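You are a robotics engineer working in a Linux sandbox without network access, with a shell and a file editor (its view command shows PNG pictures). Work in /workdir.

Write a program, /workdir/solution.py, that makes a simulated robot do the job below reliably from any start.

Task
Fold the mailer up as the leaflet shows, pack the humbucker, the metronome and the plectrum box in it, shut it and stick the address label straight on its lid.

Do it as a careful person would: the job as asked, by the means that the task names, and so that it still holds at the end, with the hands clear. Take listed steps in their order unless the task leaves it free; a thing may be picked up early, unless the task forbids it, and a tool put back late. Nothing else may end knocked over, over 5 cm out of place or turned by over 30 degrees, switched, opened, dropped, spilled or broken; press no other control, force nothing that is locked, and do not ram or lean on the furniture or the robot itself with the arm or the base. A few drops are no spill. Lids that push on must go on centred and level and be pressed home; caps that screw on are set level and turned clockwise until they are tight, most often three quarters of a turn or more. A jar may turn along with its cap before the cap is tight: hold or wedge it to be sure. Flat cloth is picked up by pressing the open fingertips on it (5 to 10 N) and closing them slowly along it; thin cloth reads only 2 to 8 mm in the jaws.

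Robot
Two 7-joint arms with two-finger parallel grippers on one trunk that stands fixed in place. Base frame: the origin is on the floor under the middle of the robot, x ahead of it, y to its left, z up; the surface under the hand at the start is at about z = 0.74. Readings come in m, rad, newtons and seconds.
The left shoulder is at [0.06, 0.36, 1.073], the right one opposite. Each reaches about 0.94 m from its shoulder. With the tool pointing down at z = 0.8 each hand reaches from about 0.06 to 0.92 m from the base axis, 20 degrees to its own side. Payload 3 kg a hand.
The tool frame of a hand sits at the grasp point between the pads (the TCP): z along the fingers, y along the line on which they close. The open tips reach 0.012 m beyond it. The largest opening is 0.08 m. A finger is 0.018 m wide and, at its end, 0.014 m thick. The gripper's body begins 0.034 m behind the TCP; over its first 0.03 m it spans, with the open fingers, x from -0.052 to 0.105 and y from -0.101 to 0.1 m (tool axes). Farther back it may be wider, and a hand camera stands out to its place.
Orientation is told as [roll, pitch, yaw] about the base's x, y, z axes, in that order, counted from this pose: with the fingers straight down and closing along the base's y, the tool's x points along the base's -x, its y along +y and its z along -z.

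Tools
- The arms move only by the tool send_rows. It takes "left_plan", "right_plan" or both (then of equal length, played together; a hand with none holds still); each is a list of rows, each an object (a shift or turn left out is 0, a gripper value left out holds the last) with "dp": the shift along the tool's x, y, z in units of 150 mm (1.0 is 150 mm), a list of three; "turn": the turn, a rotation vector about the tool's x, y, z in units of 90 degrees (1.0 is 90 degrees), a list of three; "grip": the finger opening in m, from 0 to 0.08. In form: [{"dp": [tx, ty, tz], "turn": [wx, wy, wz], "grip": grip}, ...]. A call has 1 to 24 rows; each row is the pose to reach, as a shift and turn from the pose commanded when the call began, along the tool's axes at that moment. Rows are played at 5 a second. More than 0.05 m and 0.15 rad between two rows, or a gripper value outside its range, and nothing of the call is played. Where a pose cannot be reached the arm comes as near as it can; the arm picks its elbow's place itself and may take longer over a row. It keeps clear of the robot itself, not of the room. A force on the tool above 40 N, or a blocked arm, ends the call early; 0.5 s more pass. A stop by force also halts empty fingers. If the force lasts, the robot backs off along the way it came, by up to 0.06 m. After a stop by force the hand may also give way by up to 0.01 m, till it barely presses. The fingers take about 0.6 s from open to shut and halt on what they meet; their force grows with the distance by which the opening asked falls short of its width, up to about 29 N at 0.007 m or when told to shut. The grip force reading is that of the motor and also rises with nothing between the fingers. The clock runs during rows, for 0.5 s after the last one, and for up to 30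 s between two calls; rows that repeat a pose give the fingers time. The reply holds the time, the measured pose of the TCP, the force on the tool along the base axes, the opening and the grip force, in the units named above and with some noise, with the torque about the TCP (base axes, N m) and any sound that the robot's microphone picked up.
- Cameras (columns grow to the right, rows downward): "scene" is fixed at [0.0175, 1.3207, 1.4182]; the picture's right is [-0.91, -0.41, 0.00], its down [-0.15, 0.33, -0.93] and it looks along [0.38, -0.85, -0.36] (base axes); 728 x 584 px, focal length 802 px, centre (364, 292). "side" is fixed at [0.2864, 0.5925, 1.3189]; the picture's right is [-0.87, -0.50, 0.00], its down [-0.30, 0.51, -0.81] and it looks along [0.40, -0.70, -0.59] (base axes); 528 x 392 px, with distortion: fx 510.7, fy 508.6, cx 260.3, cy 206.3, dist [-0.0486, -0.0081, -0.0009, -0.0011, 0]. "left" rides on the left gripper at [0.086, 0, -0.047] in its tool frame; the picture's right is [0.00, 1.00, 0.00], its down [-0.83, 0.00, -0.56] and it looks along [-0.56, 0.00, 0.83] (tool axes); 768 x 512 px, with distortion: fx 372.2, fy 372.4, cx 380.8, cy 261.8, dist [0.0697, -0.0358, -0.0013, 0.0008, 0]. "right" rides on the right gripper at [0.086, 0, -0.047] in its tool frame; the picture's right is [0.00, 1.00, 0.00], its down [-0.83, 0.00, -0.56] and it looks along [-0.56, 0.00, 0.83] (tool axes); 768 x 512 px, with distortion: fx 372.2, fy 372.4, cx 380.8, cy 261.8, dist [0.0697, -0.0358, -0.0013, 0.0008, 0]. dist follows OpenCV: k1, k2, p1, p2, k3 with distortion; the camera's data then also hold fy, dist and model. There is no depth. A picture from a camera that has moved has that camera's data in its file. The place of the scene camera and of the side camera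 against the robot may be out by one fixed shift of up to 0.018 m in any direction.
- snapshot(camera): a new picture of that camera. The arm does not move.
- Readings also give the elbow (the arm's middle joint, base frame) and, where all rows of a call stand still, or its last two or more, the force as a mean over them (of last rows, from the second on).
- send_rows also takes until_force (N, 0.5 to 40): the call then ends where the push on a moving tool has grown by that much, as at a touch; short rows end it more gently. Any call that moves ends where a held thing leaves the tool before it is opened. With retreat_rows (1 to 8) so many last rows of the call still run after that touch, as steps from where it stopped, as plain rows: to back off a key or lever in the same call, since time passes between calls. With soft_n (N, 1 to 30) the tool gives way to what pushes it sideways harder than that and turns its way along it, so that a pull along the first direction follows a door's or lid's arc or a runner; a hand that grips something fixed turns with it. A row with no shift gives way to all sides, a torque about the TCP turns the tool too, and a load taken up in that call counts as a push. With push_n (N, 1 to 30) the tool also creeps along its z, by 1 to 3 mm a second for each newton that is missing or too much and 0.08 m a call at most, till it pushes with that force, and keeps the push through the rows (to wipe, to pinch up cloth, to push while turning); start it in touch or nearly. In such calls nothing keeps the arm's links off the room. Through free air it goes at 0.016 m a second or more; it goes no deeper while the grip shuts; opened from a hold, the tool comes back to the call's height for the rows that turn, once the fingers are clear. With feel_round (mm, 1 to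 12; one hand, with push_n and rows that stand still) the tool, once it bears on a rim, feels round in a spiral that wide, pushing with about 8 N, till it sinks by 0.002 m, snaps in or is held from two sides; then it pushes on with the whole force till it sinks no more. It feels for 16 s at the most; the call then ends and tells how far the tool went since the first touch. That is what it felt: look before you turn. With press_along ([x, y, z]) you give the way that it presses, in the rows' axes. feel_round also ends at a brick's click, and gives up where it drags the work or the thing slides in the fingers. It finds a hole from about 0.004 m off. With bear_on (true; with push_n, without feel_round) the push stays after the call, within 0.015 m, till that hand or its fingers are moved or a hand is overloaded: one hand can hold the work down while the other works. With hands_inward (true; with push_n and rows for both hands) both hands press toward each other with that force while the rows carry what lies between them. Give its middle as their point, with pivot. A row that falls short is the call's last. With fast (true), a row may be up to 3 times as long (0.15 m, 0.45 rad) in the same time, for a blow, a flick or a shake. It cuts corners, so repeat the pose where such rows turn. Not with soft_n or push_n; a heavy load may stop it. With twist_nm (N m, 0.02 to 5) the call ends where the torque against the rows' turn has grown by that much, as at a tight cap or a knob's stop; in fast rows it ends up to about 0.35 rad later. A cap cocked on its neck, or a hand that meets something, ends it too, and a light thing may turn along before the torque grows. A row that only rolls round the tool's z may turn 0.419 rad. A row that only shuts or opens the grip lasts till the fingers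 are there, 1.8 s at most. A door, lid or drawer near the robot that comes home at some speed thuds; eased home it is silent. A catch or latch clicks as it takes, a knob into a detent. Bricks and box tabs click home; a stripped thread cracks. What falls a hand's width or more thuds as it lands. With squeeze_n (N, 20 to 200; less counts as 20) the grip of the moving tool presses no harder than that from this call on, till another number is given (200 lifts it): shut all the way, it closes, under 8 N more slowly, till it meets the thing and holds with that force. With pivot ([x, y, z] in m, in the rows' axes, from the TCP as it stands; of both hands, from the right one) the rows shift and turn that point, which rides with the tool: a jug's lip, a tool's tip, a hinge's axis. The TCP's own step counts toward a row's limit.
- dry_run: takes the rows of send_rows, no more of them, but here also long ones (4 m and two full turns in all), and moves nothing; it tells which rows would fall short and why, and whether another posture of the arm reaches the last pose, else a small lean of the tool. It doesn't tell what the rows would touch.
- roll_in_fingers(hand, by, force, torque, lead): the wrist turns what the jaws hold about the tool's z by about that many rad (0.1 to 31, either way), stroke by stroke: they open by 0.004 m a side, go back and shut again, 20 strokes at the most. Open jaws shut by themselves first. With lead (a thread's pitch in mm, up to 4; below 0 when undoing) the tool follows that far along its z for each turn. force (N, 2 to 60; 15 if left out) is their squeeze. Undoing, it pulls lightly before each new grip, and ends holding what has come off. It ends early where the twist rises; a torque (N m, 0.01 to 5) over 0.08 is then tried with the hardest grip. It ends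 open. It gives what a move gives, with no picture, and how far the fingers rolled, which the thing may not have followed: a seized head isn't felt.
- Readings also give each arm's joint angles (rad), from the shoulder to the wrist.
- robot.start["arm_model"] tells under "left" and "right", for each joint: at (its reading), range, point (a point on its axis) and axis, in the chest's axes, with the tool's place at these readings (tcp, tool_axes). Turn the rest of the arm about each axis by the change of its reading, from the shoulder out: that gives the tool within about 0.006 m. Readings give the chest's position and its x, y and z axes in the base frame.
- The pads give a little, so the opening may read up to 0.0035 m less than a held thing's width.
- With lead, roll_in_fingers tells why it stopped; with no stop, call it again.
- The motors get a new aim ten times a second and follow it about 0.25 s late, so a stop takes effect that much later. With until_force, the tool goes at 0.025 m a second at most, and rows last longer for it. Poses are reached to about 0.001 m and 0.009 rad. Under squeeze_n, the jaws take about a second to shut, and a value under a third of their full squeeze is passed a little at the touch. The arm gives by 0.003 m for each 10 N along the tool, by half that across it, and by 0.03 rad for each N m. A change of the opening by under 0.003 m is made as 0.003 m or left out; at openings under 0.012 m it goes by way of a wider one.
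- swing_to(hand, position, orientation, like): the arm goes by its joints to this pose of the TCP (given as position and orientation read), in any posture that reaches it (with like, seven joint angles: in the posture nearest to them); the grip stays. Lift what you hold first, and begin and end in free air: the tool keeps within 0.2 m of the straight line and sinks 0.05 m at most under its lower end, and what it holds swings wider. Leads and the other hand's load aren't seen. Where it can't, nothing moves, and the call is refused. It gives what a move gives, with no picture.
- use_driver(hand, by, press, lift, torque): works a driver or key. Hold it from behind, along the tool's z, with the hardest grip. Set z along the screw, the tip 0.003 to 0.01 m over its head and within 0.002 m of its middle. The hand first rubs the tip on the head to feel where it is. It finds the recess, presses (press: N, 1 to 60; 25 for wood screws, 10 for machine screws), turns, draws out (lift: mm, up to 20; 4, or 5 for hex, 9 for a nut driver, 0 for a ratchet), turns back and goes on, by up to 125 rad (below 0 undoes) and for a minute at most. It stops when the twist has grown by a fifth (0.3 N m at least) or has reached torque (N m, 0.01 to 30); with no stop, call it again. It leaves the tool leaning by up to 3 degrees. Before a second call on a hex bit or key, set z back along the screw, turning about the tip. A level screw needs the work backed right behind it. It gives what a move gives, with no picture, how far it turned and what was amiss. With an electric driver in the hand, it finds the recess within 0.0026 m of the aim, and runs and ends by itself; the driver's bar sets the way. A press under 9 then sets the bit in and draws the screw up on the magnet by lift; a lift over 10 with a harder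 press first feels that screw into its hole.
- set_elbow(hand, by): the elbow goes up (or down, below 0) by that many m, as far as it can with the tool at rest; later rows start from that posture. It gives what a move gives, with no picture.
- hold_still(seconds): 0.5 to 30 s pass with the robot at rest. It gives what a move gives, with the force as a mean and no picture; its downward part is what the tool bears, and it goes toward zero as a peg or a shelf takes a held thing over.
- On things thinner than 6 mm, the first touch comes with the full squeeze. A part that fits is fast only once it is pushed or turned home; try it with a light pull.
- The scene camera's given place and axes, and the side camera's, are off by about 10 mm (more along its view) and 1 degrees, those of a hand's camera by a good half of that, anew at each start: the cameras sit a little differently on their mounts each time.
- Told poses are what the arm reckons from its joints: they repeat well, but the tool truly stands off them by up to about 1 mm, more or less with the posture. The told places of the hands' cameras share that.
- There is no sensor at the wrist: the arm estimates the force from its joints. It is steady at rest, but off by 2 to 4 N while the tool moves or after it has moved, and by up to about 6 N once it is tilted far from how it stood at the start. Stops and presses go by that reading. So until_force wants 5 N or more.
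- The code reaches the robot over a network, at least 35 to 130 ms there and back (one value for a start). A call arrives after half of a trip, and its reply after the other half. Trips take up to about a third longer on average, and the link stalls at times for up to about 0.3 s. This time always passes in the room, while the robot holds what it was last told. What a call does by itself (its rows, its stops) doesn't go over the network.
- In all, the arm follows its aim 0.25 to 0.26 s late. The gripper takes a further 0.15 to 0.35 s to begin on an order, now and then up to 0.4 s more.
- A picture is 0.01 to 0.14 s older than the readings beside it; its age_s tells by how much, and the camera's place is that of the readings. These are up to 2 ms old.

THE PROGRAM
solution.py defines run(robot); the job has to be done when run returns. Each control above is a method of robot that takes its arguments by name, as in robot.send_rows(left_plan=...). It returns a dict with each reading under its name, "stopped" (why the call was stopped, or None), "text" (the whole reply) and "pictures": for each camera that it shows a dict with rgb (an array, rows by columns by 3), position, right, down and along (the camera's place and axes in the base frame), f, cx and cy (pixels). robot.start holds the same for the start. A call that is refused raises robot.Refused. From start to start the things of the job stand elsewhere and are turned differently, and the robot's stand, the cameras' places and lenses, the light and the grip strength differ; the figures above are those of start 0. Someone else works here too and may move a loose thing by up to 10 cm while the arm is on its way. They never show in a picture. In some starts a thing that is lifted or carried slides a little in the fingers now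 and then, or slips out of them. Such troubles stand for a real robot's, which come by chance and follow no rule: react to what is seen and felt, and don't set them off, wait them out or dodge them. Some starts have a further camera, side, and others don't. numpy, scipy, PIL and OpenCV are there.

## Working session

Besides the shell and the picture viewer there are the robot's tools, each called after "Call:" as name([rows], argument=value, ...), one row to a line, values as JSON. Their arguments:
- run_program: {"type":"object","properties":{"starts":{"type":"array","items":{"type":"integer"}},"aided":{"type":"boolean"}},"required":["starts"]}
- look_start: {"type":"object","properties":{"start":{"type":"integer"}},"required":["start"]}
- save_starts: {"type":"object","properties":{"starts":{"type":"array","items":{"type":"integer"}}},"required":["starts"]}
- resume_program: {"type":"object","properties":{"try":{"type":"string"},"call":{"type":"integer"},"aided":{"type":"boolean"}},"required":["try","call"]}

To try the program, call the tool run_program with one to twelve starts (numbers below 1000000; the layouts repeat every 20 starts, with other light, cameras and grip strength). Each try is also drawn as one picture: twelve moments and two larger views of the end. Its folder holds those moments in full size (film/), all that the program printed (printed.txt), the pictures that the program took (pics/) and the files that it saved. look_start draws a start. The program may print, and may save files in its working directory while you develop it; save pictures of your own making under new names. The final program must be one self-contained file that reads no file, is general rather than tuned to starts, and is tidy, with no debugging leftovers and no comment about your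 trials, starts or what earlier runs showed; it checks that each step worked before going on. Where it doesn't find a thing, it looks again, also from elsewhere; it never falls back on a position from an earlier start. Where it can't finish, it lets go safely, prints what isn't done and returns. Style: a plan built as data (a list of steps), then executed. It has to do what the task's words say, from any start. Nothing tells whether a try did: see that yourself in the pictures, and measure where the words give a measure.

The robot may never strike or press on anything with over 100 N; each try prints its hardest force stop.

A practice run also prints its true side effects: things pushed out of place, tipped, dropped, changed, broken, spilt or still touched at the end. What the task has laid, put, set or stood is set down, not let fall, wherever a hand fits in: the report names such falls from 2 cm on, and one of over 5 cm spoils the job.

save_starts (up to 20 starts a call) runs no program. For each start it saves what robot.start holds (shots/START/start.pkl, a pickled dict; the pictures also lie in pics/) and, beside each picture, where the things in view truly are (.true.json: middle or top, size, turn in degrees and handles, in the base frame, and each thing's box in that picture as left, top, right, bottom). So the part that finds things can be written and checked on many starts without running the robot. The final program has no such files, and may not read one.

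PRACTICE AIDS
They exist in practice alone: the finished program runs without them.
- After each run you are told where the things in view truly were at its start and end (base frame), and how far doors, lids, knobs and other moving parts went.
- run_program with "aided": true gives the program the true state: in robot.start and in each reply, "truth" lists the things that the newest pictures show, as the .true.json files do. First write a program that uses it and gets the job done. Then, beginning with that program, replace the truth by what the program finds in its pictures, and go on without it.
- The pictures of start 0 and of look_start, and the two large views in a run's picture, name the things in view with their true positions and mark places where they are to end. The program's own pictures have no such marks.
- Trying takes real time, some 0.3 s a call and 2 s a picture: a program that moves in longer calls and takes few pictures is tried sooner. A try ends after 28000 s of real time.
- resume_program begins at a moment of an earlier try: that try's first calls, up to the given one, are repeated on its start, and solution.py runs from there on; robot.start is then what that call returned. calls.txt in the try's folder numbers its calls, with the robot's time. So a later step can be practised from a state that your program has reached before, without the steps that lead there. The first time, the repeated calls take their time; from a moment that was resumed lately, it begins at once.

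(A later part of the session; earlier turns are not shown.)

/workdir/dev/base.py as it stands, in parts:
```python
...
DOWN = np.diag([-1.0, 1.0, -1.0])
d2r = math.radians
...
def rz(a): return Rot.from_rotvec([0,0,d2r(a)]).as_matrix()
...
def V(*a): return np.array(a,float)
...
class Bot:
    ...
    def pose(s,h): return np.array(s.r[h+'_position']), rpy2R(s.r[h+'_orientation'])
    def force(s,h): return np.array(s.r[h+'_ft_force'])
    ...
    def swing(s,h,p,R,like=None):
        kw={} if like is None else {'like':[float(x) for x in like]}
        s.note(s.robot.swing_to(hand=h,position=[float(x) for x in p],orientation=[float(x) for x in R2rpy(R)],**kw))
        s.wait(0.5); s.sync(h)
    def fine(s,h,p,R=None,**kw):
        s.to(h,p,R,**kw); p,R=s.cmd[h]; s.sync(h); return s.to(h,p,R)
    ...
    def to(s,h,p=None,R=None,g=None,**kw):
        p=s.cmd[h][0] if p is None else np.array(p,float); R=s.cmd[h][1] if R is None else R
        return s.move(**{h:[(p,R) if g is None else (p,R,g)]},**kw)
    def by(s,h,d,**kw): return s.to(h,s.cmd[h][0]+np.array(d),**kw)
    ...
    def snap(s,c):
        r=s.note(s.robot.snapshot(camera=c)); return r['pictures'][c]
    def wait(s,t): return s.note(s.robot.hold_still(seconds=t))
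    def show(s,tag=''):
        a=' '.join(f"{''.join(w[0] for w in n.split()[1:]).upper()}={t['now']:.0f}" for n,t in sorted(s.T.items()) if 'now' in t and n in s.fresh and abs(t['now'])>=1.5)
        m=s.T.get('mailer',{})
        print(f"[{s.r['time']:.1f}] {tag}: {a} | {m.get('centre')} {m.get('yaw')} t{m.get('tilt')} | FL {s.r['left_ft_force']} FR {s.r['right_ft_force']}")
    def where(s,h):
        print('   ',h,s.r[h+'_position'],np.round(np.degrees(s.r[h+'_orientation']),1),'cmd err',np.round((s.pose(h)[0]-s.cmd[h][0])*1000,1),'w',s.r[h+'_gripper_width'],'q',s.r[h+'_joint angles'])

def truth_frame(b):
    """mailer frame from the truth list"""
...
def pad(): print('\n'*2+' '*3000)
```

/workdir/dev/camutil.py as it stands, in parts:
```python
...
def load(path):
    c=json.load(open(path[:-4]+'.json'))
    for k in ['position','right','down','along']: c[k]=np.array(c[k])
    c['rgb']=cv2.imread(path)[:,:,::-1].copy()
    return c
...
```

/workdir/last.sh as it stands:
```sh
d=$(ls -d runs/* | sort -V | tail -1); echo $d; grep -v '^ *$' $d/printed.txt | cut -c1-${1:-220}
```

View /workdir/v/a.png

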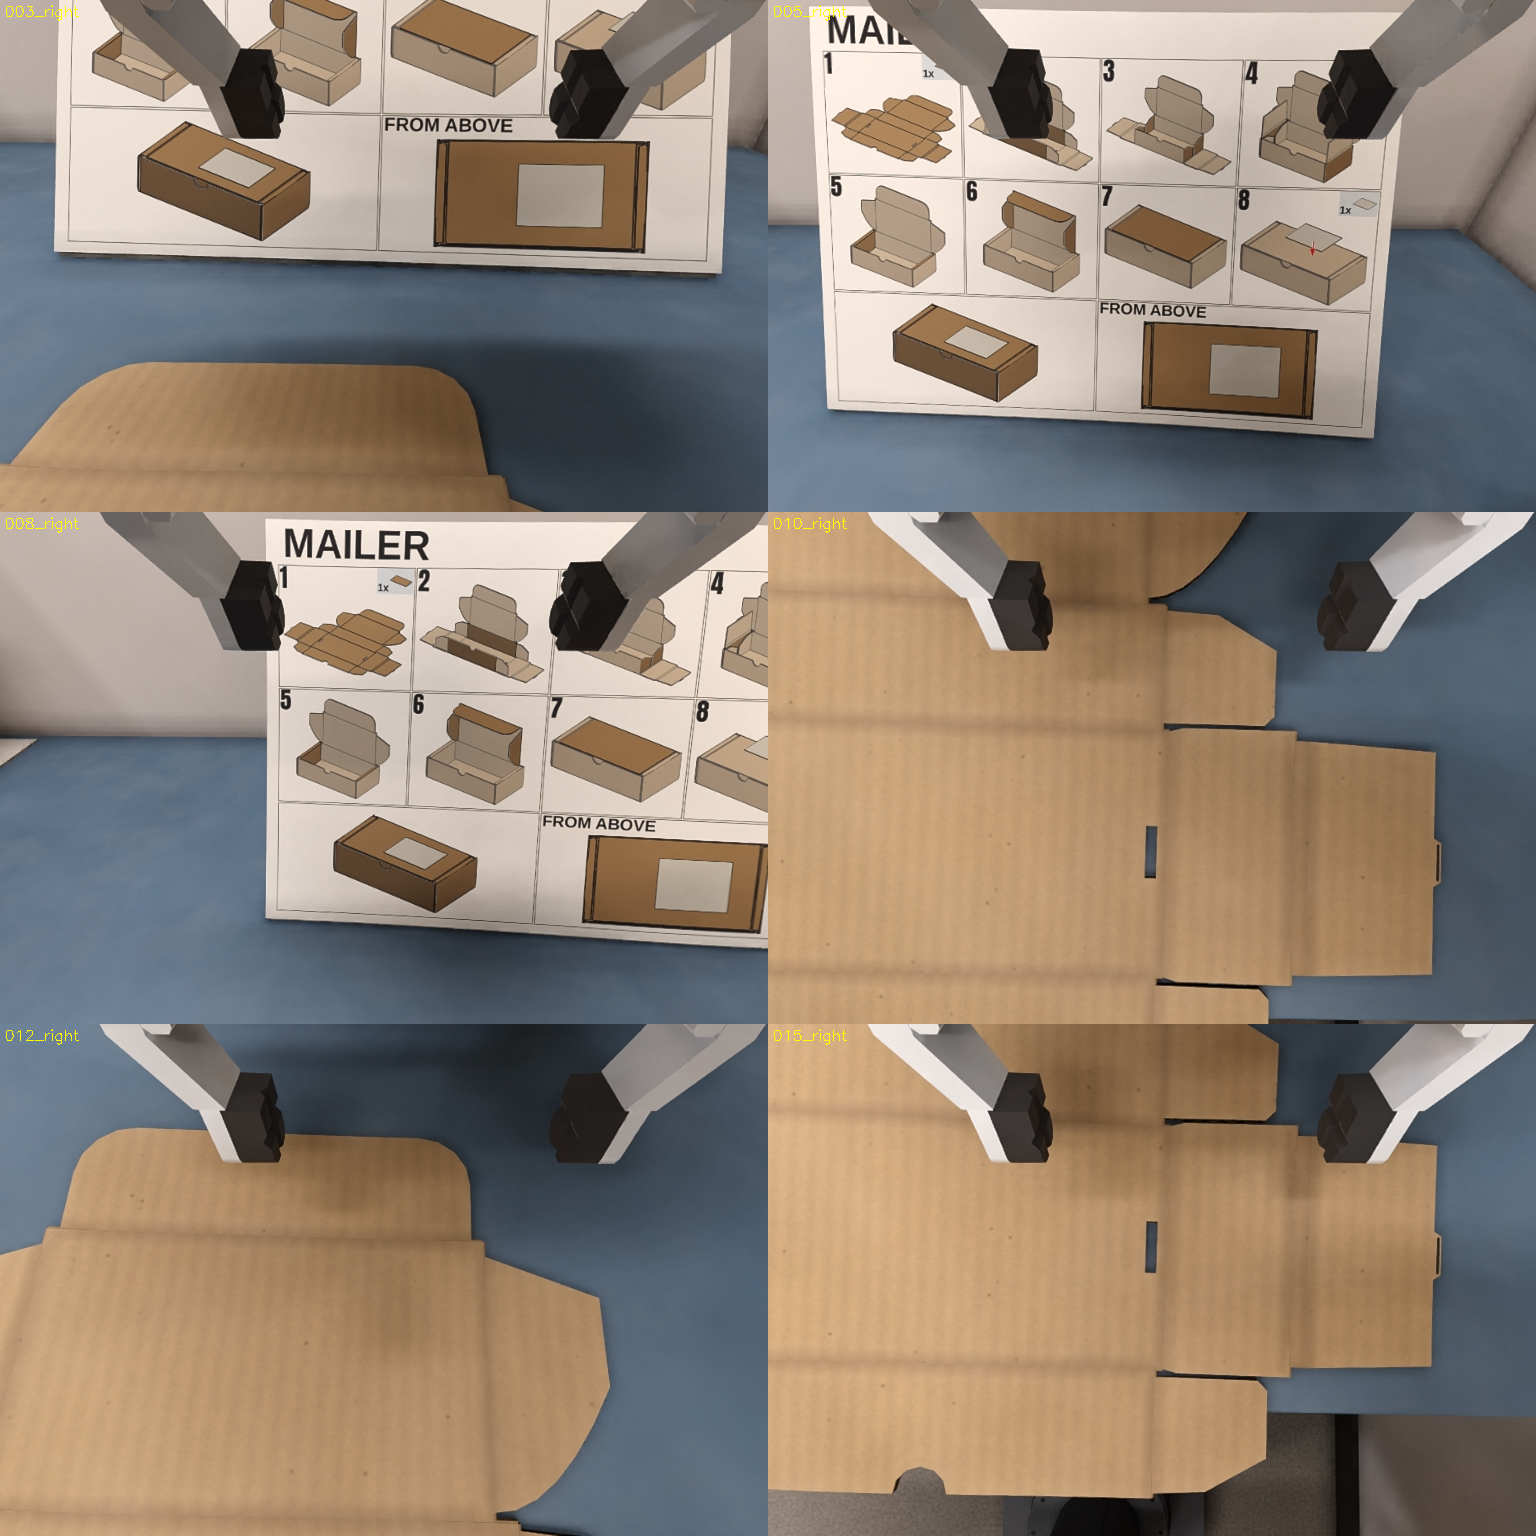

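View /workdir/runs/011_start1/film.png

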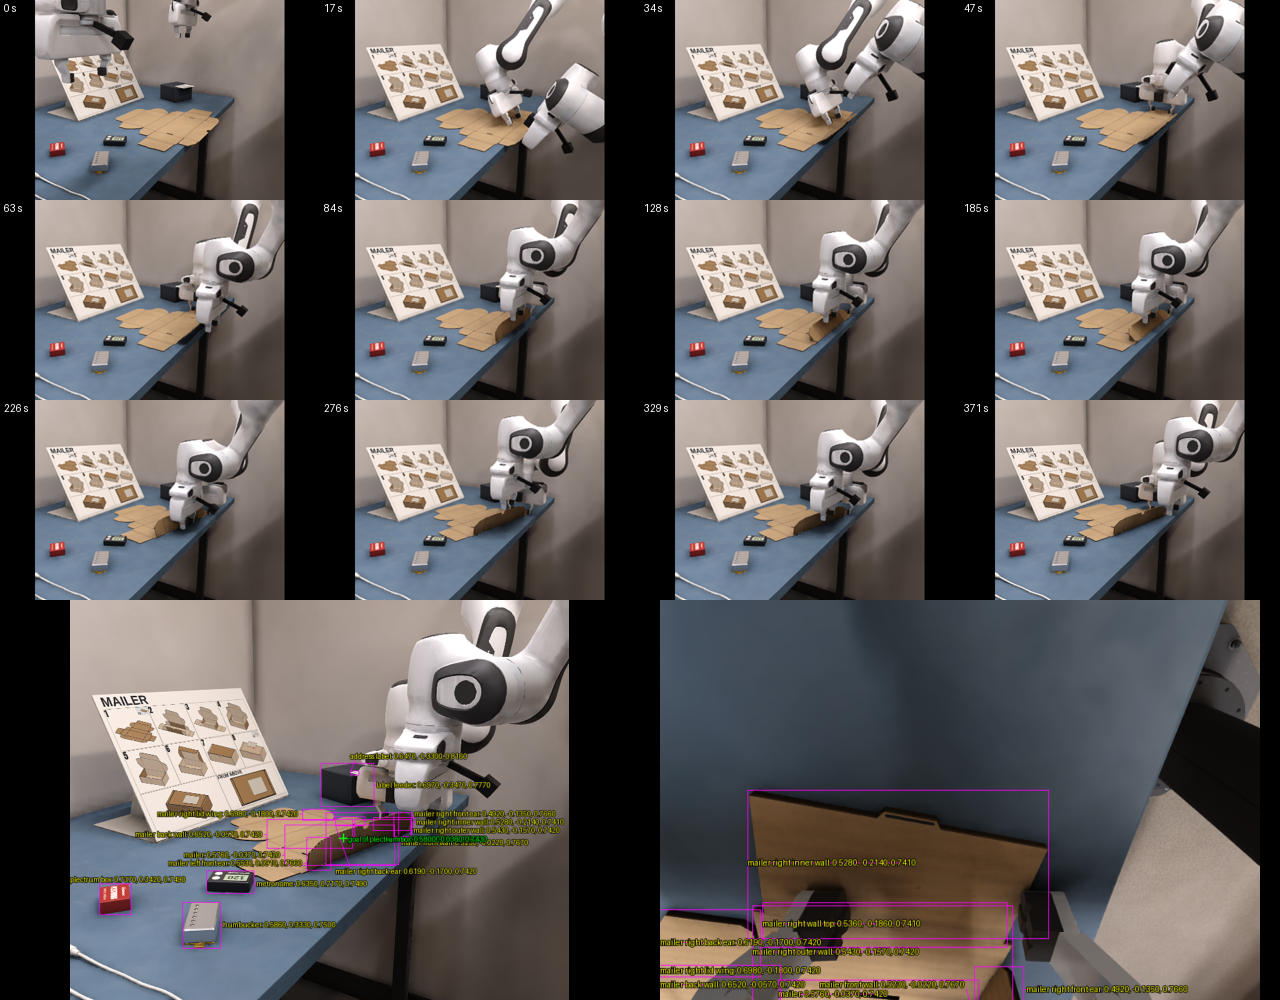

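```bash
cd /workdir; cat >> dev/base.py <<'EOF'

class Frame:
    """mailer frame, mm"""
    def __init__(s,O,M): s.O=np.array(O,float); s.M=M
    def W(s,u,v,z): return s.O+s.M@V(u,v,z)/1000
    def loc(s,p): return s.M.T@(np.array(p)-s.O)*1000
    def R(s,cam,lean=0,to=0):
        """camera side towards angle cam (deg from +u), hand's top leaning by lean towards angle to"""
        ax=rz(to+90)@V(1,0,0)
        return s.M@Rot.from_rotvec(ax*d2r(lean)).as_matrix()@rz(cam+180)@DOWN
    def at(s,pt,R,off=(0,0,12)):
        """tcp pose that puts the tool point off (mm) at pt"""
        return (s.W(*pt)-R@V(*off)/1000,R)
def press(b,h,F,pt,R,g,n=25):
    b.to(h,*F.at((pt[0],pt[1],90),R),g=g)
    b.fine(h,*F.at((pt[0],pt[1],pt[2]+6),R))
    b.to(h,*F.at((pt[0],pt[1],pt[2]-6),R),until_force=6,step=0.001)
    b.to(h,push_n=n,bear_on=True); b.wait(1)
def ang(b,*names):
    return ' '.join(f"{n}={b.T['mailer '+n]['now']:.0f}" for n in names if 'mailer '+n in b.fresh)
EOF
cat > dev/e7.py <<'EOF'
def run(robot):
    b=Bot(robot); t0=time.time()
    F=Frame(*truth_frame(b)); print(F.O,F.M[:,0])
    b.swing('left',[0.40,0.30,1.0],DOWN)
    press(b,'right',F,(20,150,2.8),F.R(-90),0.07,28); b.show('held')
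    R=F.R(180,3.5,-90)      # camera left, lean to the front
    s=np.sign((F.M.T@R)[1,1])*-1   # tool y sign of the front finger
    pad_=(0,s*40,12)
    b.to('left',*F.at((-35,-112,100),R,pad_),g=0.08); b.snap('left')
    b.fine('left',*F.at((-35,-112,6),R,pad_))
    b.to('left',*F.at((-35,-112,-6),R,pad_),until_force=6,step=0.001); b.where('left'); b.show('touch')
    p,Rm=b.pose('left'); z=F.loc(p+Rm@V(*pad_)/1000)[2]; print('pad z at touch',z)
    z0=z+0.5
    b.fine('left',*F.at((-35,-112,z0+2),R,pad_)); b.to('left',*F.at((-35,-112,z0),R,pad_)); b.show('ready')
    def rep(tag):
        p,Rm=b.pose('left'); print('    pad',F.loc(p+Rm@V(*pad_)/1000).round(1),'w',b.r['left_gripper_width'],end=' '); b.show(tag)
    for v in [-105,-103,-101.5,-100.5]:
        b.to('left',*F.at((-35,v,z0),R,pad_),step=0.002); rep(f'v {v}')
    for v,z in [(-100.5,5),(-100,10),(-99,16),(-97,21),(-94,24),(-90,28),(-85,33),(-78,38),(-70,40),(-62,38),(-53,32)]:
        b.to('left',*F.at((-35,v,z),R,pad_),step=0.002); rep(f'{v} {z}')
    b.snap('left'); b.snap('scene')
    print('real',time.time()-t0)
    pad()
EOF
cat dev/base.py dev/e7.py > solution.py
```

```text
(no output)
```

Call:
run_program(starts=[8], aided=true)

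```text
start 8: the program ran to its end; ended at 48 s after 35 calls; force stops 1, the hardest at 40 N; side effects: po mailer lid is still touched; picture: runs/012_start8/film.png
truly, at the start (base frame, m): mailer middle [0.582, -0.035, 0.741], turned -98.0 degrees; humbucker middle [0.574, 0.282, 0.75], turned -160.0 degrees; mailer inside top [0.586, -0.035, 0.743], turned -98.0 degrees; metronome middle [0.74, 0.198, 0.749], turned 95.0 degrees; plectrum box middle [0.475, 0.195, 0.749], turned -135.0 degrees; address label middle [0.493, -0.454, 0.816], turned -56.0 degrees; mailer right inner wall middle [0.555, -0.216, 0.741], turned to 0.0 degrees (shut 90.0, open 0.0); mailer right wall top middle [0.559, -0.188, 0.741], turned to -0.0 degrees (shut 90.0, open 0.0); mailer right outer wall middle [0.564, -0.158, 0.741], turned to -0.0 degrees (shut 90.0, open 0.0); label feeder middle [0.537, -0.424, 0.777], turned -56.0 degrees; mailer right front ear middle [0.489, -0.139, 0.741], turned to -0.0 degrees (shut 90.0, open 0.0); mailer right back ear middle [0.641, -0.162, 0.741], turned to 0.0 degrees (shut 90.0, open 0.0); mailer left inner wall middle [0.608, 0.147, 0.741], turned to 0.0 degrees (shut 90.0, open 0.0); power lead middle [0.525, 0.422, 0.742]; mailer left wall top middle [0.604, 0.119, 0.741], turned to -0.0 degrees (shut 90.0, open 0.0); mailer left front ear middle [0.523, 0.093, 0.741], turned to -0.0 degrees (shut 90.0, open 0.0)
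truly, at the end (base frame, m): mailer middle [0.584, -0.034, 0.742], turned -98.0 degrees; humbucker middle [0.574, 0.282, 0.75], turned -160.0 degrees; mailer inside top [0.588, -0.035, 0.743], turned -98.0 degrees; metronome middle [0.74, 0.198, 0.749], turned 95.0 degrees; plectrum box middle [0.475, 0.195, 0.749], turned -135.0 degrees; address label middle [0.493, -0.454, 0.816], turned -56.0 degrees; mailer lid middle [0.737, -0.056, 0.741], turned to 0.0 degrees (shut 90.0, open 0.0); mailer back wall middle [0.661, -0.045, 0.742], turned to -0.0 degrees (shut 90.0, open 0.0); mailer tuck flap middle [0.809, -0.067, 0.742], turned to 0.1 degrees (shut 90.0, open 0.0); mailer right lid wing middle [0.722, -0.161, 0.742], turned to 0.4 degrees (shut 90.0, open 0.0); mailer right back ear middle [0.643, -0.161, 0.742], turned to 0.1 degrees (shut 90.0, open 0.0); mailer left lid wing middle [0.752, 0.049, 0.742], turned to 0.1 degrees (shut 90.0, open 0.0); mailer left back ear middle [0.676, 0.071, 0.742], turned to 0.1 degrees (shut 90.0, open 0.0); mailer right outer wall middle [0.566, -0.158, 0.742], turned to 0.0 degrees (shut 90.0, open 0.0); mailer right wall top middle [0.562, -0.188, 0.742], turned to -0.0 degrees (shut 90.0, open 0.0); leaflet middle [0.93, -0.101, 0.873], turned -103.0 degrees
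truly, parts that move: mailer right inner wall turns from 90 (shut) to 0 (open) degrees: 0 at the start, 0 to 0 on the way, 0 at the end; mailer right wall top turns from 90 (shut) to 0 (open) degrees: -0 at the start, -0 to -0 on the way, -0 at the end; mailer right outer wall turns from 90 (shut) to 0 (open) degrees: -0 at the start, -0 to -0 on the way, 0 at the end; mailer right front ear turns from 90 (shut) to 0 (open) degrees: -0 at the start, -0 to -0 on the way, -0 at the end; mailer right back ear turns from 90 (shut) to 0 (open) degrees: 0 at the start, 0 to 0.2 on the way, 0.1 at the end; mailer left inner wall turns from 90 (shut) to 0 (open) degrees: 0 at the start, 0 to 0 on the way, 0 at the end; mailer left wall top turns from 90 (shut) to 0 (open) degrees: -0 at the start, -0 to -0 on the way, -0 at the end; mailer left front ear turns from 90 (shut) to 0 (open) degrees: -0 at the start, -0 to -0 on the way, -0 at the end
```

```bash
cd /workdir; ./last.sh
```

```text
runs/012_start8
[ 0.582 -0.035  0.74 ] [-0.1444 -0.9895 -0.    ]
[12.6] held:  | [0.582, -0.034, 0.742] -98.0 t0 | FL [-1.0, 0.6, -0.6] FR [-10.5, -3.3, 26.2]
   >> ['left hand out of reach, approached as far as the arm can: row 14 (row 14: the arm would meet the other arm; short by 0.025 m and 0.122 rad)']
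   >> ['left hand out of reach, approached as far as the arm can: row 1 (row 1: the arm would meet the other arm; short by 0.018 m and 0.0 rad)']
   >> ['left hand out of reach, approached as far as the arm can: row 1 (row 1: the arm would meet the other arm; short by 0.024 m and 0.035 rad)']
   >> ['left hand out of reach, approached as far as the arm can: row 9 (row 9: the arm would meet the other arm; short by 0.004 m and 0.0 rad)']
    left [0.5065, 0.0305, 0.853] [  3.4  -0.1 -91.4] cmd err [ -8.5  20.4 104.6] w 0.0799 q [-0.668, 1.709, 1.595, 2.126, -1.733, 1.655, -0.148]
[23.0] touch:  | [0.583, -0.034, 0.742] -98.0 t0 | FL [-1.0, -0.9, 0.4] FR [-11.0, -3.8, 28.2]
pad z at touch 98.66227757256006
   >> ['left hand out of reach, approached as far as the arm can: row 2 (row 2: the arm would meet the other arm; short by 0.022 m and 0.017 rad)', 'stopped in row 3 (right hand): the force on the tool passed its limit a
   >> ['left hand out of reach, approached as far as the arm can: row 1 (row 1: the arm would meet the other arm; short by 0.026 m and 0.035 rad)']
[26.4] ready:  | [0.583, -0.034, 0.742] -98.0 t0 | FL [-0.6, -0.2, 1.8] FR [-0.7, -0.4, 2.1]
   >> ['stopped in row 2 (left hand): the arm was blocked (arm near the other arm); the commanded pose is now the measured one']
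    pad [ -46.  -119.7  175.7] w 0.0799 [27.2] v -105:  | [0.583, -0.034, 0.742] -98.0 t0 | FL [-0.4, 0.2, 1.7] FR [0.1, 0.1, 0.6]
   >> ['left hand out of reach, approached as far as the arm can: row 2 (row 2: the arm would meet the other arm; short by 0.003 m and 0.0 rad)']
   >> ['left hand out of reach, approached as far as the arm can: row 2 (row 2: the arm would meet the other arm; short by 0.003 m and 0.0 rad)']
    pad [ -46.  -119.9  174.6] w 0.0799 [30.0] v -103:  | [0.583, -0.034, 0.742] -98.0 t0 | FL [-0.4, 0.0, 2.6] FR [0.0, -0.1, 0.6]
    pad [ -46.  -119.9  174.6] w 0.0799 [30.8] v -101.5:  | [0.583, -0.034, 0.742] -98.0 t0 | FL [-0.5, 0.3, 2.7] FR [-0.1, 0.0, 0.6]
    pad [ -46.  -119.9  174.6] w 0.0799 [31.6] v -100.5:  | [0.583, -0.034, 0.742] -98.0 t0 | FL [-0.6, 0.0, 2.5] FR [0.0, -0.1, 0.6]
   >> ['left hand out of reach, approached as far as the arm can: row 2 (row 2: the arm would meet the other arm; short by 0.004 m and 0.0 rad)']
   >> ['left hand out of reach, approached as far as the arm can: row 2 (row 2: the arm would meet the other arm; short by 0.004 m and 0.0 rad)']
    pad [ -46.  -119.9  174.6] w 0.0799 [33.6] -100.5 5:  | [0.583, -0.034, 0.742] -98.0 t0 | FL [-0.6, 0.0, 2.5] FR [0.0, -0.1, 0.6]
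    pad [ -44.8 -119.6  179.1] w 0.0799 [35.0] -100 10:  | [0.583, -0.034, 0.742] -98.0 t0 | FL [-0.1, 1.3, 1.2] FR [0.0, 0.0, 0.4]
    pad [ -45.5 -118.   185.4] w 0.0799 [36.4] -99 16:  | [0.583, -0.034, 0.742] -98.0 t0 | FL [-0.9, 0.5, 0.8] FR [0.0, -0.1, 0.5]
    pad [ -45.6 -116.8  190.4] w 0.0799 [37.6] -97 21:  | [0.583, -0.034, 0.742] -98.0 t0 | FL [-0.9, 0.1, -0.2] FR [0.0, -0.1, 0.5]
    pad [ -46.4 -113.7  193.4] w 0.0799 [38.8] -94 24:  | [0.583, -0.034, 0.742] -98.0 t0 | FL [-0.9, 0.2, 0.2] FR [0.1, 0.1, 0.8]
    pad [ -46.8 -109.1  197.6] w 0.0799 [40.0] -90 28:  | [0.583, -0.034, 0.742] -98.0 t0 | FL [-1.6, -0.4, 0.1] FR [-0.1, -0.2, 0.8]
    pad [ -46.7 -104.4  202.2] w 0.0799 [41.4] -85 33:  | [0.583, -0.034, 0.742] -98.0 t0 | FL [-2.3, 0.3, 0.0] FR [0.0, -0.1, 0.5]
    pad [-47.7 -98.1 207.5] w 0.0799 [43.0] -78 38:  | [0.584, -0.034, 0.742] -98.0 t0 | FL [-1.7, -0.6, -0.3] FR [-0.1, 0.2, 0.3]
    pad [-48.2 -89.9 209.8] w 0.0799 [44.7] -70 40:  | [0.584, -0.034, 0.742] -98.0 t0 | FL [-1.8, 0.0, -0.5] FR [0.0, 0.2, 0.1]
   >> ['left hand out of reach, approached as far as the arm can: row 5 (row 5: the arm would meet the other arm; short by 0.004 m and 0.0 rad)']
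    pad [-48.6 -85.8 208.6] w 0.0799 [46.3] -62 38:  | [0.584, -0.034, 0.742] -98.0 t0 | FL [-2.3, -0.3, -0.6] FR [-0.1, 0.2, 0.2]
   >> ['left hand out of reach, approached as far as the arm can: row 2 (row 2: the arm would meet the other arm; short by 0.004 m and 0.0 rad)']
    pad [-48.6 -85.8 208.6] w 0.0799 [47.3] -53 32:  | [0.584, -0.034, 0.742] -98.0 t0 | FL [-2.2, -0.2, -0.7] FR [-0.1, 0.1, 0.1]
real 60.02956748008728
```

View /workdir/runs/012_start8/film.png

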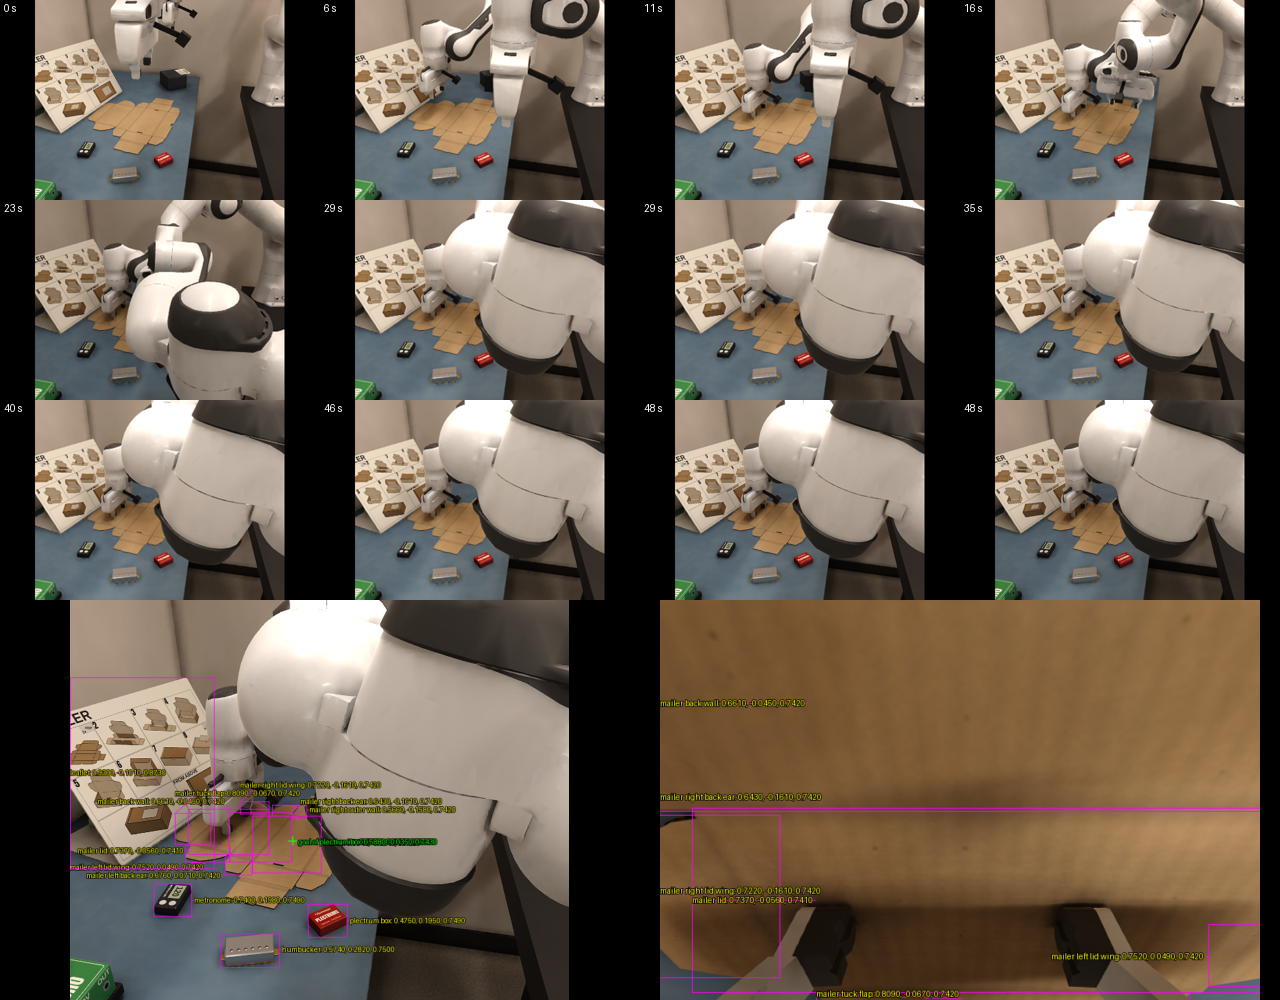

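```bash
cd /workdir; python3 -c "
import pickle
s=pickle.load(open('shots/8/start.pkl','rb'))
for h in ['left','right']:
    print(h)
    m=s['arm_model'][h]
    print(type(m))
    for k,v in (m.items() if isinstance(m,dict) else enumerate(m)):
        if isinstance(v,list) and isinstance(v[0],dict):
            for j in v: print('  ',j)
        else: print(k,v)
print([k for k in s])
"; cat runs/012_start8/calls.txt | head -20
```

```text
left
<class 'dict'>
at [0.09966, -0.24504, 0.11659, 2.32042, 0.03403, 1.06675, 0.19827]
range [[-2.86234, 2.86234], [-1.72788, 1.72788], [-2.86234, 2.86234], [0.10472, 3.03687], [-2.86234, 2.86234], [-0.57596, 3.12414], [-3.64774, 2.07694]]
point [[0.06, 0.36, 0.0], [0.06, 0.36, 0.0], [-0.0163, 0.3676, 0.3066], [0.0618, 0.3502, 0.3264], [0.4299, 0.274, 0.2125], [0.4299, 0.274, 0.2125], [0.516, 0.2567, 0.1053]]
axis [[0.0, 0.0, -1.0], [0.0995, 0.995, 0.0], [0.2414, -0.0241, -0.9701], [0.2111, 0.9771, 0.0282], [-0.8578, 0.1713, 0.4846], [0.195, 0.9808, -0.0016], [0.0022, 0.0011, 1.0]]
slides [False, False, False, False, False, False, False]
tcp [0.5158, 0.2566, 0.0053]
tool_axes [[-1.0, -0.0021, 0.0022], [-0.0021, 1.0, -0.0011], [-0.0022, -0.0011, -1.0]]
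right
<class 'dict'>
at [0.15376, -0.1864, 0.08988, 2.26893, 0.0192, 1.05872, 0.23283]
range [[-2.86234, 2.86234], [-1.72788, 1.72788], [-2.86234, 2.86234], [0.10472, 3.03687], [-2.86234, 2.86234], [-0.57596, 3.12414], [-3.64774, 2.07694]]
point [[0.06, -0.36, 0.0], [0.06, -0.36, 0.0], [0.0021, -0.369, 0.3105], [0.0808, -0.3493, 0.3258], [0.4454, -0.2612, 0.2094], [0.4454, -0.2612, 0.2094], [0.531, -0.2409, 0.1024]]
axis [[0.0, 0.0, 1.0], [-0.1532, 0.9882, 0.0], [-0.1831, -0.0284, 0.9827], [-0.2398, 0.9707, -0.0166], [0.848, 0.2011, -0.4903], [-0.2307, 0.973, 0.0001], [-0.0003, 0.0, -1.0]]
slides [False, False, False, False, False, False, False]
tcp [0.531, -0.2409, 0.0024]
tool_axes [[-1.0, 0.0001, 0.0004], [0.0001, 1.0, 0.0], [-0.0003, 0.0, -1.0]]
['stopped', 'text', 'time', 'left_position', 'left_orientation', 'left_ft_force', 'left_ft_torque', 'left_gripper_width', 'left_gripper_force', 'left_joint angles', 'left_elbow', 'right_position', 'right_orientation', 'right_ft_force', 'right_ft_torque', 'right_gripper_width', 'right_gripper_force', 'right_joint angles', 'right_elbow', 'chest position', 'chest axes', 'pictures', 'arm_model']
1 1.6 s swing_to
2 2.7 s hold_still
3 5.7 s send_rows
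4 6.9 s send_rows
5 7.7 s send_rows
6 10.1 s send_rows
7 11.0 s send_rows
8 12.6 s hold_still
9 16.0 s send_rows
10 16.1 s snapshot
11 17.7 s send_rows
12 18.5 s send_rows
13 23.0 s send_rows
14 24.4 s send_rows
15 25.6 s send_rows
16 26.4 s send_rows
17 27.2 s send_rows
18 29.0 s send_rows
19 30.0 s send_rows
20 30.8 s send_rows
```

```bash
cd /workdir; cat >> dev/base.py <<'EOF'
def rep(b,F,h,off,tag):
    p,Rm=b.pose(h); print('    pt',F.loc(p+Rm@V(*off)/1000).round(1),'w',b.r[h+'_gripper_width'],end=' '); b.show(tag)
def ysign(F,R,d):
    """sign of tool y that points along d (mailer frame)"""
    return float(np.sign((F.M.T@R)[:,1]@V(*d)))
def touch(b,h,F,pt,R,off,g=None):
    b.to(h,*F.at((pt[0],pt[1],70),R,off),g=g)
    b.fine(h,*F.at((pt[0],pt[1],6),R,off))
    b.to(h,*F.at((pt[0],pt[1],-5),R,off),until_force=6,step=0.001)
    p,Rm=b.pose(h); z=F.loc(p+Rm@V(*off)/1000)[2]; print('   touch z',round(z,2),b.force(h))
    b.fine(h,*F.at((pt[0],pt[1],z+3),R,off))
    return z
EOF
cat > dev/e8.py <<'EOF'
def run(robot):
    b=Bot(robot); t0=time.time()
    F=Frame(V(0.521,-0.018,0.74),rz(-91.45))
    b.swing('left',[0.45,0.30,1.0],DOWN); b.swing('right',[0.5,-0.25,1.0],DOWN)
    # back wall first: lift at the tuck edge
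    R=F.R(0,25,0)
    press(b,'right',F,(70,0,6.5),R,0.075,25); b.show('held')
    R=F.R(180,3.5,90); pad_=(0,ysign(F,R,(0,1,0))*40,12); U=-45
    b.to('left',*F.at((U,240,150),R,pad_),g=0.08)
    z=touch(b,'left',F,(U,257,0),R,pad_); z0=z+0.6
    b.to('left',*F.at((U,257,z0),R,pad_)); rep(b,F,'left',pad_,'ready')
    for v in [252,250,249,248]:
        b.to('left',*F.at((U,v,z0),R,pad_),step=0.002); rep(b,F,'left',pad_,f'v {v}')
    def arc(a,r): return (U,51.5+r*math.cos(d2r(a)),r*math.sin(d2r(a)))
    for a in [2,4,8,14,20,30]:
        u,v,zz=arc(a,196.5); 
        b.to('left',*F.at((u,v,max(z0,zz-a*0.3)),R,pad_),step=0.003); rep(b,F,'left',pad_,f'a {a}')
    b.snap('left'); b.snap('scene')
    for a in [40,50,60,70]:
        u,v,zz=arc(a,199); 
        b.to('left',*F.at((u,v,zz-15),R,pad_),step=0.005); rep(b,F,'left',pad_,f'a {a}')
    b.snap('scene')
    for a in [55,40,30]:
        u,v,zz=arc(a,202); 
        b.to('left',*F.at((u,v,zz-15),R,pad_),step=0.01); rep(b,F,'left',pad_,f'back {a}')
    b.by('left',[0,0,0.08]); b.snap('scene'); b.show('free')
    print('real',time.time()-t0)
    pad()
EOF
cat dev/base.py dev/e8.py > solution.py
```

```text
(no output)
```

Call:
run_program(starts=[1], aided=true)

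```text
start 1: the program ran to its end; ended at 53 s after 40 calls; force stops 0; side effects: po mailer is still touched; po mailer back is still touched; picture: runs/013_start1/film.png
truly, at the start (base frame, m): mailer middle [0.521, -0.018, 0.741], turned -91.0 degrees; humbucker middle [0.586, 0.333, 0.75], turned 125.0 degrees; mailer inside top [0.525, -0.018, 0.743], turned -91.0 degrees; metronome middle [0.635, 0.217, 0.749], turned 26.0 degrees; plectrum box middle [0.737, 0.342, 0.749], turned 141.0 degrees; address label middle [0.647, -0.33, 0.816], turned -109.0 degrees; power lead middle [0.575, 0.472, 0.742]; power plug middle [0.687, 0.451, 0.745], turned 90.0 degrees; power plug middle [0.687, 0.493, 0.745], turned 90.0 degrees; patch lead middle [0.573, 0.558, 0.743]; patch plug middle [0.694, 0.537, 0.746], turned 90.0 degrees; mailer right back ear middle [0.594, -0.137, 0.741], turned to 0.0 degrees (shut 90.0, open 0.0); mailer right wall top middle [0.517, -0.172, 0.741], turned to 0.0 degrees (shut 90.0, open 0.0); mailer right inner wall middle [0.516, -0.201, 0.741], turned to 0.0 degrees (shut 90.0, open 0.0); mailer right lid wing middle [0.673, -0.128, 0.741], turned to 0.0 degrees (shut 90.0, open 0.0); patch plug middle [0.694, 0.579, 0.746], turned 90.0 degrees
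truly, at the end (base frame, m): mailer middle [0.522, -0.015, 0.741], turned -91.0 degrees; humbucker middle [0.586, 0.333, 0.75], turned 125.0 degrees; mailer inside top [0.526, -0.015, 0.743], turned -91.0 degrees; metronome middle [0.635, 0.217, 0.749], turned 26.0 degrees; plectrum box middle [0.737, 0.342, 0.749], turned 141.0 degrees; address label middle [0.647, -0.33, 0.816], turned -109.0 degrees; mailer right outer wall middle [0.519, -0.14, 0.742], turned to 0.1 degrees (shut 90.0, open 0.0); mailer right wall top middle [0.519, -0.17, 0.742], turned to -0.0 degrees (shut 90.0, open 0.0); mailer right back ear middle [0.596, -0.134, 0.742], turned to 0.0 degrees (shut 90.0, open 0.0); mailer right front ear middle [0.443, -0.13, 0.742], turned to 0.0 degrees (shut 90.0, open 0.0); mailer right inner wall middle [0.518, -0.199, 0.742], turned to -0.0 degrees (shut 90.0, open 0.0); mailer back wall middle [0.601, -0.017, 0.742], turned to 0.0 degrees (shut 90.0, open 0.0); mailer front wall middle [0.445, -0.013, 0.742], turned to 0.1 degrees (shut 90.0, open 0.0); mailer right lid wing middle [0.675, -0.125, 0.742], turned to 0.0 degrees (shut 90.0, open 0.0); mailer lid middle [0.677, -0.019, 0.742], turned to -0.0 degrees (shut 90.0, open 0.0); mailer tuck flap middle [0.75, -0.021, 0.742], turned to -0.1 degrees (shut 90.0, open 0.0)
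truly, parts that move: mailer right back ear turns from 90 (shut) to 0 (open) degrees: 0 at the start, 0 to 0 on the way, 0 at the end; mailer right wall top turns from 90 (shut) to 0 (open) degrees: 0 at the start, 0 to 0 on the way, -0 at the end; mailer right inner wall turns from 90 (shut) to 0 (open) degrees: 0 at the start, 0 to 0 on the way, -0 at the end; mailer right lid wing turns from 90 (shut) to 0 (open) degrees: 0 at the start, 0 to 0 on the way, 0 at the end; mailer left inner wall turns from 90 (shut) to 0 (open) degrees: 0 at the start, 0 to 0 on the way, 0 at the end; mailer left wall top turns from 90 (shut) to 0 (open) degrees: 0 at the start, 0 to 0 on the way, 0 at the end; mailer left front ear turns from 90 (shut) to 0 (open) degrees: -0 at the start, -0 to -0 on the way, -0 at the end; mailer right outer wall turns from 90 (shut) to 0 (open) degrees: -0 at the start, -0 to 0.1 on the way, 0.1 at the end
```

```bash
cd /workdir; ./last.sh
```

```text
runs/013_start1
[14.7] held:  | [0.522, -0.017, 0.741] -92.0 t0 | FL [0.4, 1.4, -0.9] FR [-5.7, -5.8, 23.0]
   touch z 0.86 [-0.5  1.5  2.7]
    pt [-45.7 257.    2.1] w 0.08 [25.9] ready:  | [0.522, -0.016, 0.741] -91.0 t0 | FL [-0.1, 0.9, 1.3] FR [-5.3, -4.8, 25.6]
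    pt [-45.4 252.5   2.3] w 0.08 [27.0] v 252:  | [0.522, -0.016, 0.741] -91.0 t0 | FL [-0.3, 1.4, 0.9] FR [-4.7, -4.7, 24.8]
    pt [-45.9 251.7   2.9] w 0.08 [27.8] v 250:  | [0.522, -0.016, 0.741] -91.0 t0 | FL [3.1, 1.6, 1.8] FR [-4.8, -4.8, 25.1]
    pt [-45.  250.1   3.4] w 0.08 [28.5] v 249:  | [0.522, -0.016, 0.741] -91.0 t0 | FL [1.2, 2.8, 3.5] FR [-4.6, -4.6, 25.4]
    pt [-45.1 248.9   3.3] w 0.08 [29.2] v 248:  | [0.522, -0.016, 0.741] -91.0 t0 | FL [1.7, 2.0, 4.6] FR [-4.6, -4.6, 25.2]
    pt [-45.2 248.1   6.5] w 0.08 [30.1] a 2:  | [0.522, -0.016, 0.741] -91.0 t0 | FL [-0.3, 1.7, 1.1] FR [-5.2, -4.5, 26.3]
    pt [-45.3 247.7  12.8] w 0.08 [31.3] a 4:  | [0.522, -0.016, 0.741] -91.0 t0 | FL [1.4, 1.9, 0.5] FR [-4.7, -4.6, 25.3]
    pt [-45.4 246.4  25. ] w 0.08 [32.8] a 8:  | [0.522, -0.016, 0.741] -91.0 t0 | FL [1.3, 1.7, -1.1] FR [-4.7, -4.3, 25.9]
    pt [-45.7 242.5  43.6] w 0.08 [34.8] a 14:  | [0.522, -0.016, 0.741] -91.0 t0 | FL [2.0, 1.0, 1.0] FR [-4.0, -4.1, 25.0]
    pt [-45.4 236.7  61.4] w 0.08 [36.7] a 20:  | [0.522, -0.015, 0.741] -91.0 t0 | FL [0.1, 1.5, -0.3] FR [-4.1, -3.9, 25.1]
    pt [-45.7 221.8  89. ] w 0.08 [39.4] a 30:  | [0.522, -0.015, 0.741] -91.0 t0 | FL [-0.8, 1.4, -0.1] FR [-3.9, -3.7, 25.1]
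    pt [-46.  204.3 113.8] w 0.08 [41.3] a 40:  | [0.522, -0.015, 0.741] -91.0 t0 | FL [-1.1, 3.2, 0.6] FR [-3.4, -3.7, 24.7]
    pt [-46.  180.1 138.3] w 0.08 [43.2] a 50:  | [0.522, -0.015, 0.741] -91.0 t0 | FL [-0.2, 2.2, 0.4] FR [-3.8, -3.5, 25.6]
    pt [-46.3 151.9 157.8] w 0.08 [45.1] a 60:  | [0.522, -0.015, 0.741] -91.0 t0 | FL [1.9, 1.2, 0.9] FR [-3.0, -3.3, 24.4]
    pt [-46.6 120.3 172.4] w 0.08 [47.1] a 70:  | [0.522, -0.015, 0.741] -91.0 t0 | FL [1.2, 1.7, -0.6] FR [-3.1, -3.8, 24.8]
    pt [-46.6 168.  150.5] w 0.08 [48.9] back 55:  | [0.522, -0.015, 0.741] -91.0 t0 | FL [0.8, 1.0, 2.2] FR [-3.7, -3.4, 25.7]
    pt [-46.2 207.1 114.8] w 0.08 [50.8] back 40:  | [0.522, -0.015, 0.741] -91.0 t0 | FL [-0.5, 1.1, 0.8] FR [-3.3, -3.4, 25.0]
    pt [-46.4 226.7  86.1] w 0.08 [52.1] back 30:  | [0.522, -0.015, 0.741] -91.0 t0 | FL [0.9, 1.1, 1.3] FR [-3.6, -3.2, 25.6]
[53.2] free:  | [0.522, -0.015, 0.741] -91.0 t0 | FL [0.1, 1.6, 1.2] FR [-2.9, -2.7, 24.5]
real 84.41938424110413
```

```bash
cd /workdir; cat >> dev/base.py <<'EOF'
def hold(b,h,F,pt,R,g,deep=7,off=(0,0,12)):
    """position-controlled press; pt z is the surface under the tool point"""
    b.to(h,*F.at((pt[0],pt[1],pt[2]+70),R,off),g=g)
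    b.to(h,*F.at((pt[0],pt[1],pt[2]+4),R,off))
    b.to(h,*F.at((pt[0],pt[1],pt[2]-deep),R,off),step=0.002)
EOF
cat > dev/e8.py <<'EOF'
def run(robot):
    b=Bot(robot); t0=time.time()
    F=Frame(V(0.521,-0.018,0.74),rz(-91.45))
    b.swing('left',[0.45,0.30,1.0],DOWN); b.swing('right',[0.5,-0.25,1.0],DOWN)
    # back wall first: lift at the tuck edge
    R=F.R(0,22,0)
    hold(b,'right',F,(70,0,2.8),R,0.07,off=(9,0,12),deep=8); b.show('held'); b.where('right')
    R=F.R(180,3.5,90); pad_=(0,ysign(F,R,(0,1,0))*40,12); U=-45
    b.to('left',*F.at((U,240,150),R,pad_),g=0.08)
    b.to('left',*F.at((U,257,40),R,pad_)); b.to('left',*F.at((U,257,5),R,pad_)); rep(b,F,'left',pad_,'above')
    z0=-1.5
    b.to('left',*F.at((U,257,z0),R,pad_),step=0.002); rep(b,F,'left',pad_,'ready')
    for v in [252,250,248,247]:
        b.to('left',*F.at((U,v,z0),R,pad_),step=0.002); rep(b,F,'left',pad_,f'v {v}')
    def arc(a,r): return (U,51.5+r*math.cos(d2r(a)),r*math.sin(d2r(a)))
    for a in [1,2,4,8,14,20,30]:
        u,v,zz=arc(a,195.5); 
        b.to('left',*F.at((u,v,max(z0,zz-a*0.3)),R,pad_),step=0.005); rep(b,F,'left',pad_,f'a {a}')
    b.snap('scene')
    for a in [40,50,60,70]:
        u,v,zz=arc(a,199); 
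        b.to('left',*F.at((u,v,zz-15),R,pad_),step=0.01); rep(b,F,'left',pad_,f'a {a}')
    b.snap('scene'); b.show('top')
    for a in [55,40,30]:
        u,v,zz=arc(a,202); 
        b.to('left',*F.at((u,v,zz-15),R,pad_),step=0.01); rep(b,F,'left',pad_,f'back {a}')
    b.by('left',[0,0,0.08]); b.snap('scene'); b.show('free')
    print('real',time.time()-t0)
    pad()
EOF
cat dev/base.py dev/e8.py > solution.py
```

```text
(no output)
```

Call:
run_program(starts=[1], aided=true)

```text
start 1: the program ran to its end; ended at 41 s after 33 calls; force stops 0; side effects: po mailer is still touched; picture: runs/014_start1/film.png
truly, at the start (base frame, m): mailer middle [0.521, -0.018, 0.741], turned -91.0 degrees; humbucker middle [0.586, 0.333, 0.75], turned 125.0 degrees; mailer inside top [0.525, -0.018, 0.743], turned -91.0 degrees; metronome middle [0.635, 0.217, 0.749], turned 26.0 degrees; plectrum box middle [0.737, 0.342, 0.749], turned 141.0 degrees; address label middle [0.647, -0.33, 0.816], turned -109.0 degrees; power lead middle [0.575, 0.472, 0.742]; power plug middle [0.687, 0.451, 0.745], turned 90.0 degrees; power plug middle [0.687, 0.493, 0.745], turned 90.0 degrees; patch lead middle [0.573, 0.558, 0.743]; patch plug middle [0.694, 0.537, 0.746], turned 90.0 degrees; mailer right back ear middle [0.594, -0.137, 0.741], turned to 0.0 degrees (shut 90.0, open 0.0); mailer right wall top middle [0.517, -0.172, 0.741], turned to 0.0 degrees (shut 90.0, open 0.0); mailer right inner wall middle [0.516, -0.201, 0.741], turned to 0.0 degrees (shut 90.0, open 0.0); mailer right lid wing middle [0.673, -0.128, 0.741], turned to 0.0 degrees (shut 90.0, open 0.0); patch plug middle [0.694, 0.579, 0.746], turned 90.0 degrees
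truly, at the end (base frame, m): mailer middle [0.521, -0.017, 0.741], turned -91.0 degrees; humbucker middle [0.586, 0.333, 0.75], turned 125.0 degrees; mailer inside top [0.525, -0.017, 0.743], turned -91.0 degrees; metronome middle [0.635, 0.217, 0.749], turned 26.0 degrees; plectrum box middle [0.737, 0.342, 0.749], turned 141.0 degrees; address label middle [0.647, -0.33, 0.816], turned -109.0 degrees; mailer right outer wall middle [0.519, -0.142, 0.742], turned to 0.0 degrees (shut 90.0, open 0.0); mailer right wall top middle [0.518, -0.172, 0.742], turned to -0.0 degrees (shut 90.0, open 0.0); mailer right back ear middle [0.595, -0.136, 0.742], turned to 0.0 degrees (shut 90.0, open 0.0); mailer right front ear middle [0.442, -0.133, 0.742], turned to 0.0 degrees (shut 90.0, open 0.0); mailer back wall middle [0.599, -0.019, 0.742], turned to 0.3 degrees (shut 90.0, open 0.0); mailer front wall middle [0.443, -0.016, 0.742], turned to 0.0 degrees (shut 90.0, open 0.0); mailer right inner wall middle [0.517, -0.201, 0.742], turned to -0.0 degrees (shut 90.0, open 0.0); mailer right lid wing middle [0.674, -0.126, 0.743], turned to -0.0 degrees (shut 90.0, open 0.0); mailer lid middle [0.675, -0.02, 0.743], turned to 1.0 degrees (shut 90.0, open 0.0); mailer tuck flap middle [0.748, -0.022, 0.745], turned to 0.3 degrees (shut 90.0, open 0.0)
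truly, parts that move: mailer right back ear turns from 90 (shut) to 0 (open) degrees: 0 at the start, 0 to 0 on the way, 0 at the end; mailer right wall top turns from 90 (shut) to 0 (open) degrees: 0 at the start, 0 to 0 on the way, -0 at the end; mailer right inner wall turns from 90 (shut) to 0 (open) degrees: 0 at the start, 0 to 0 on the way, -0 at the end; mailer right lid wing turns from 90 (shut) to 0 (open) degrees: 0 at the start, 0 to 0 on the way, -0 at the end; mailer left inner wall turns from 90 (shut) to 0 (open) degrees: 0 at the start, 0 to 0 on the way, 0 at the end; mailer left wall top turns from 90 (shut) to 0 (open) degrees: 0 at the start, 0 to 0 on the way, 0 at the end; mailer left front ear turns from 90 (shut) to 0 (open) degrees: -0 at the start, -0 to -0 on the way, -0 at the end; mailer right outer wall turns from 90 (shut) to 0 (open) degrees: -0 at the start, -0 to -0 on the way, 0 at the end
```

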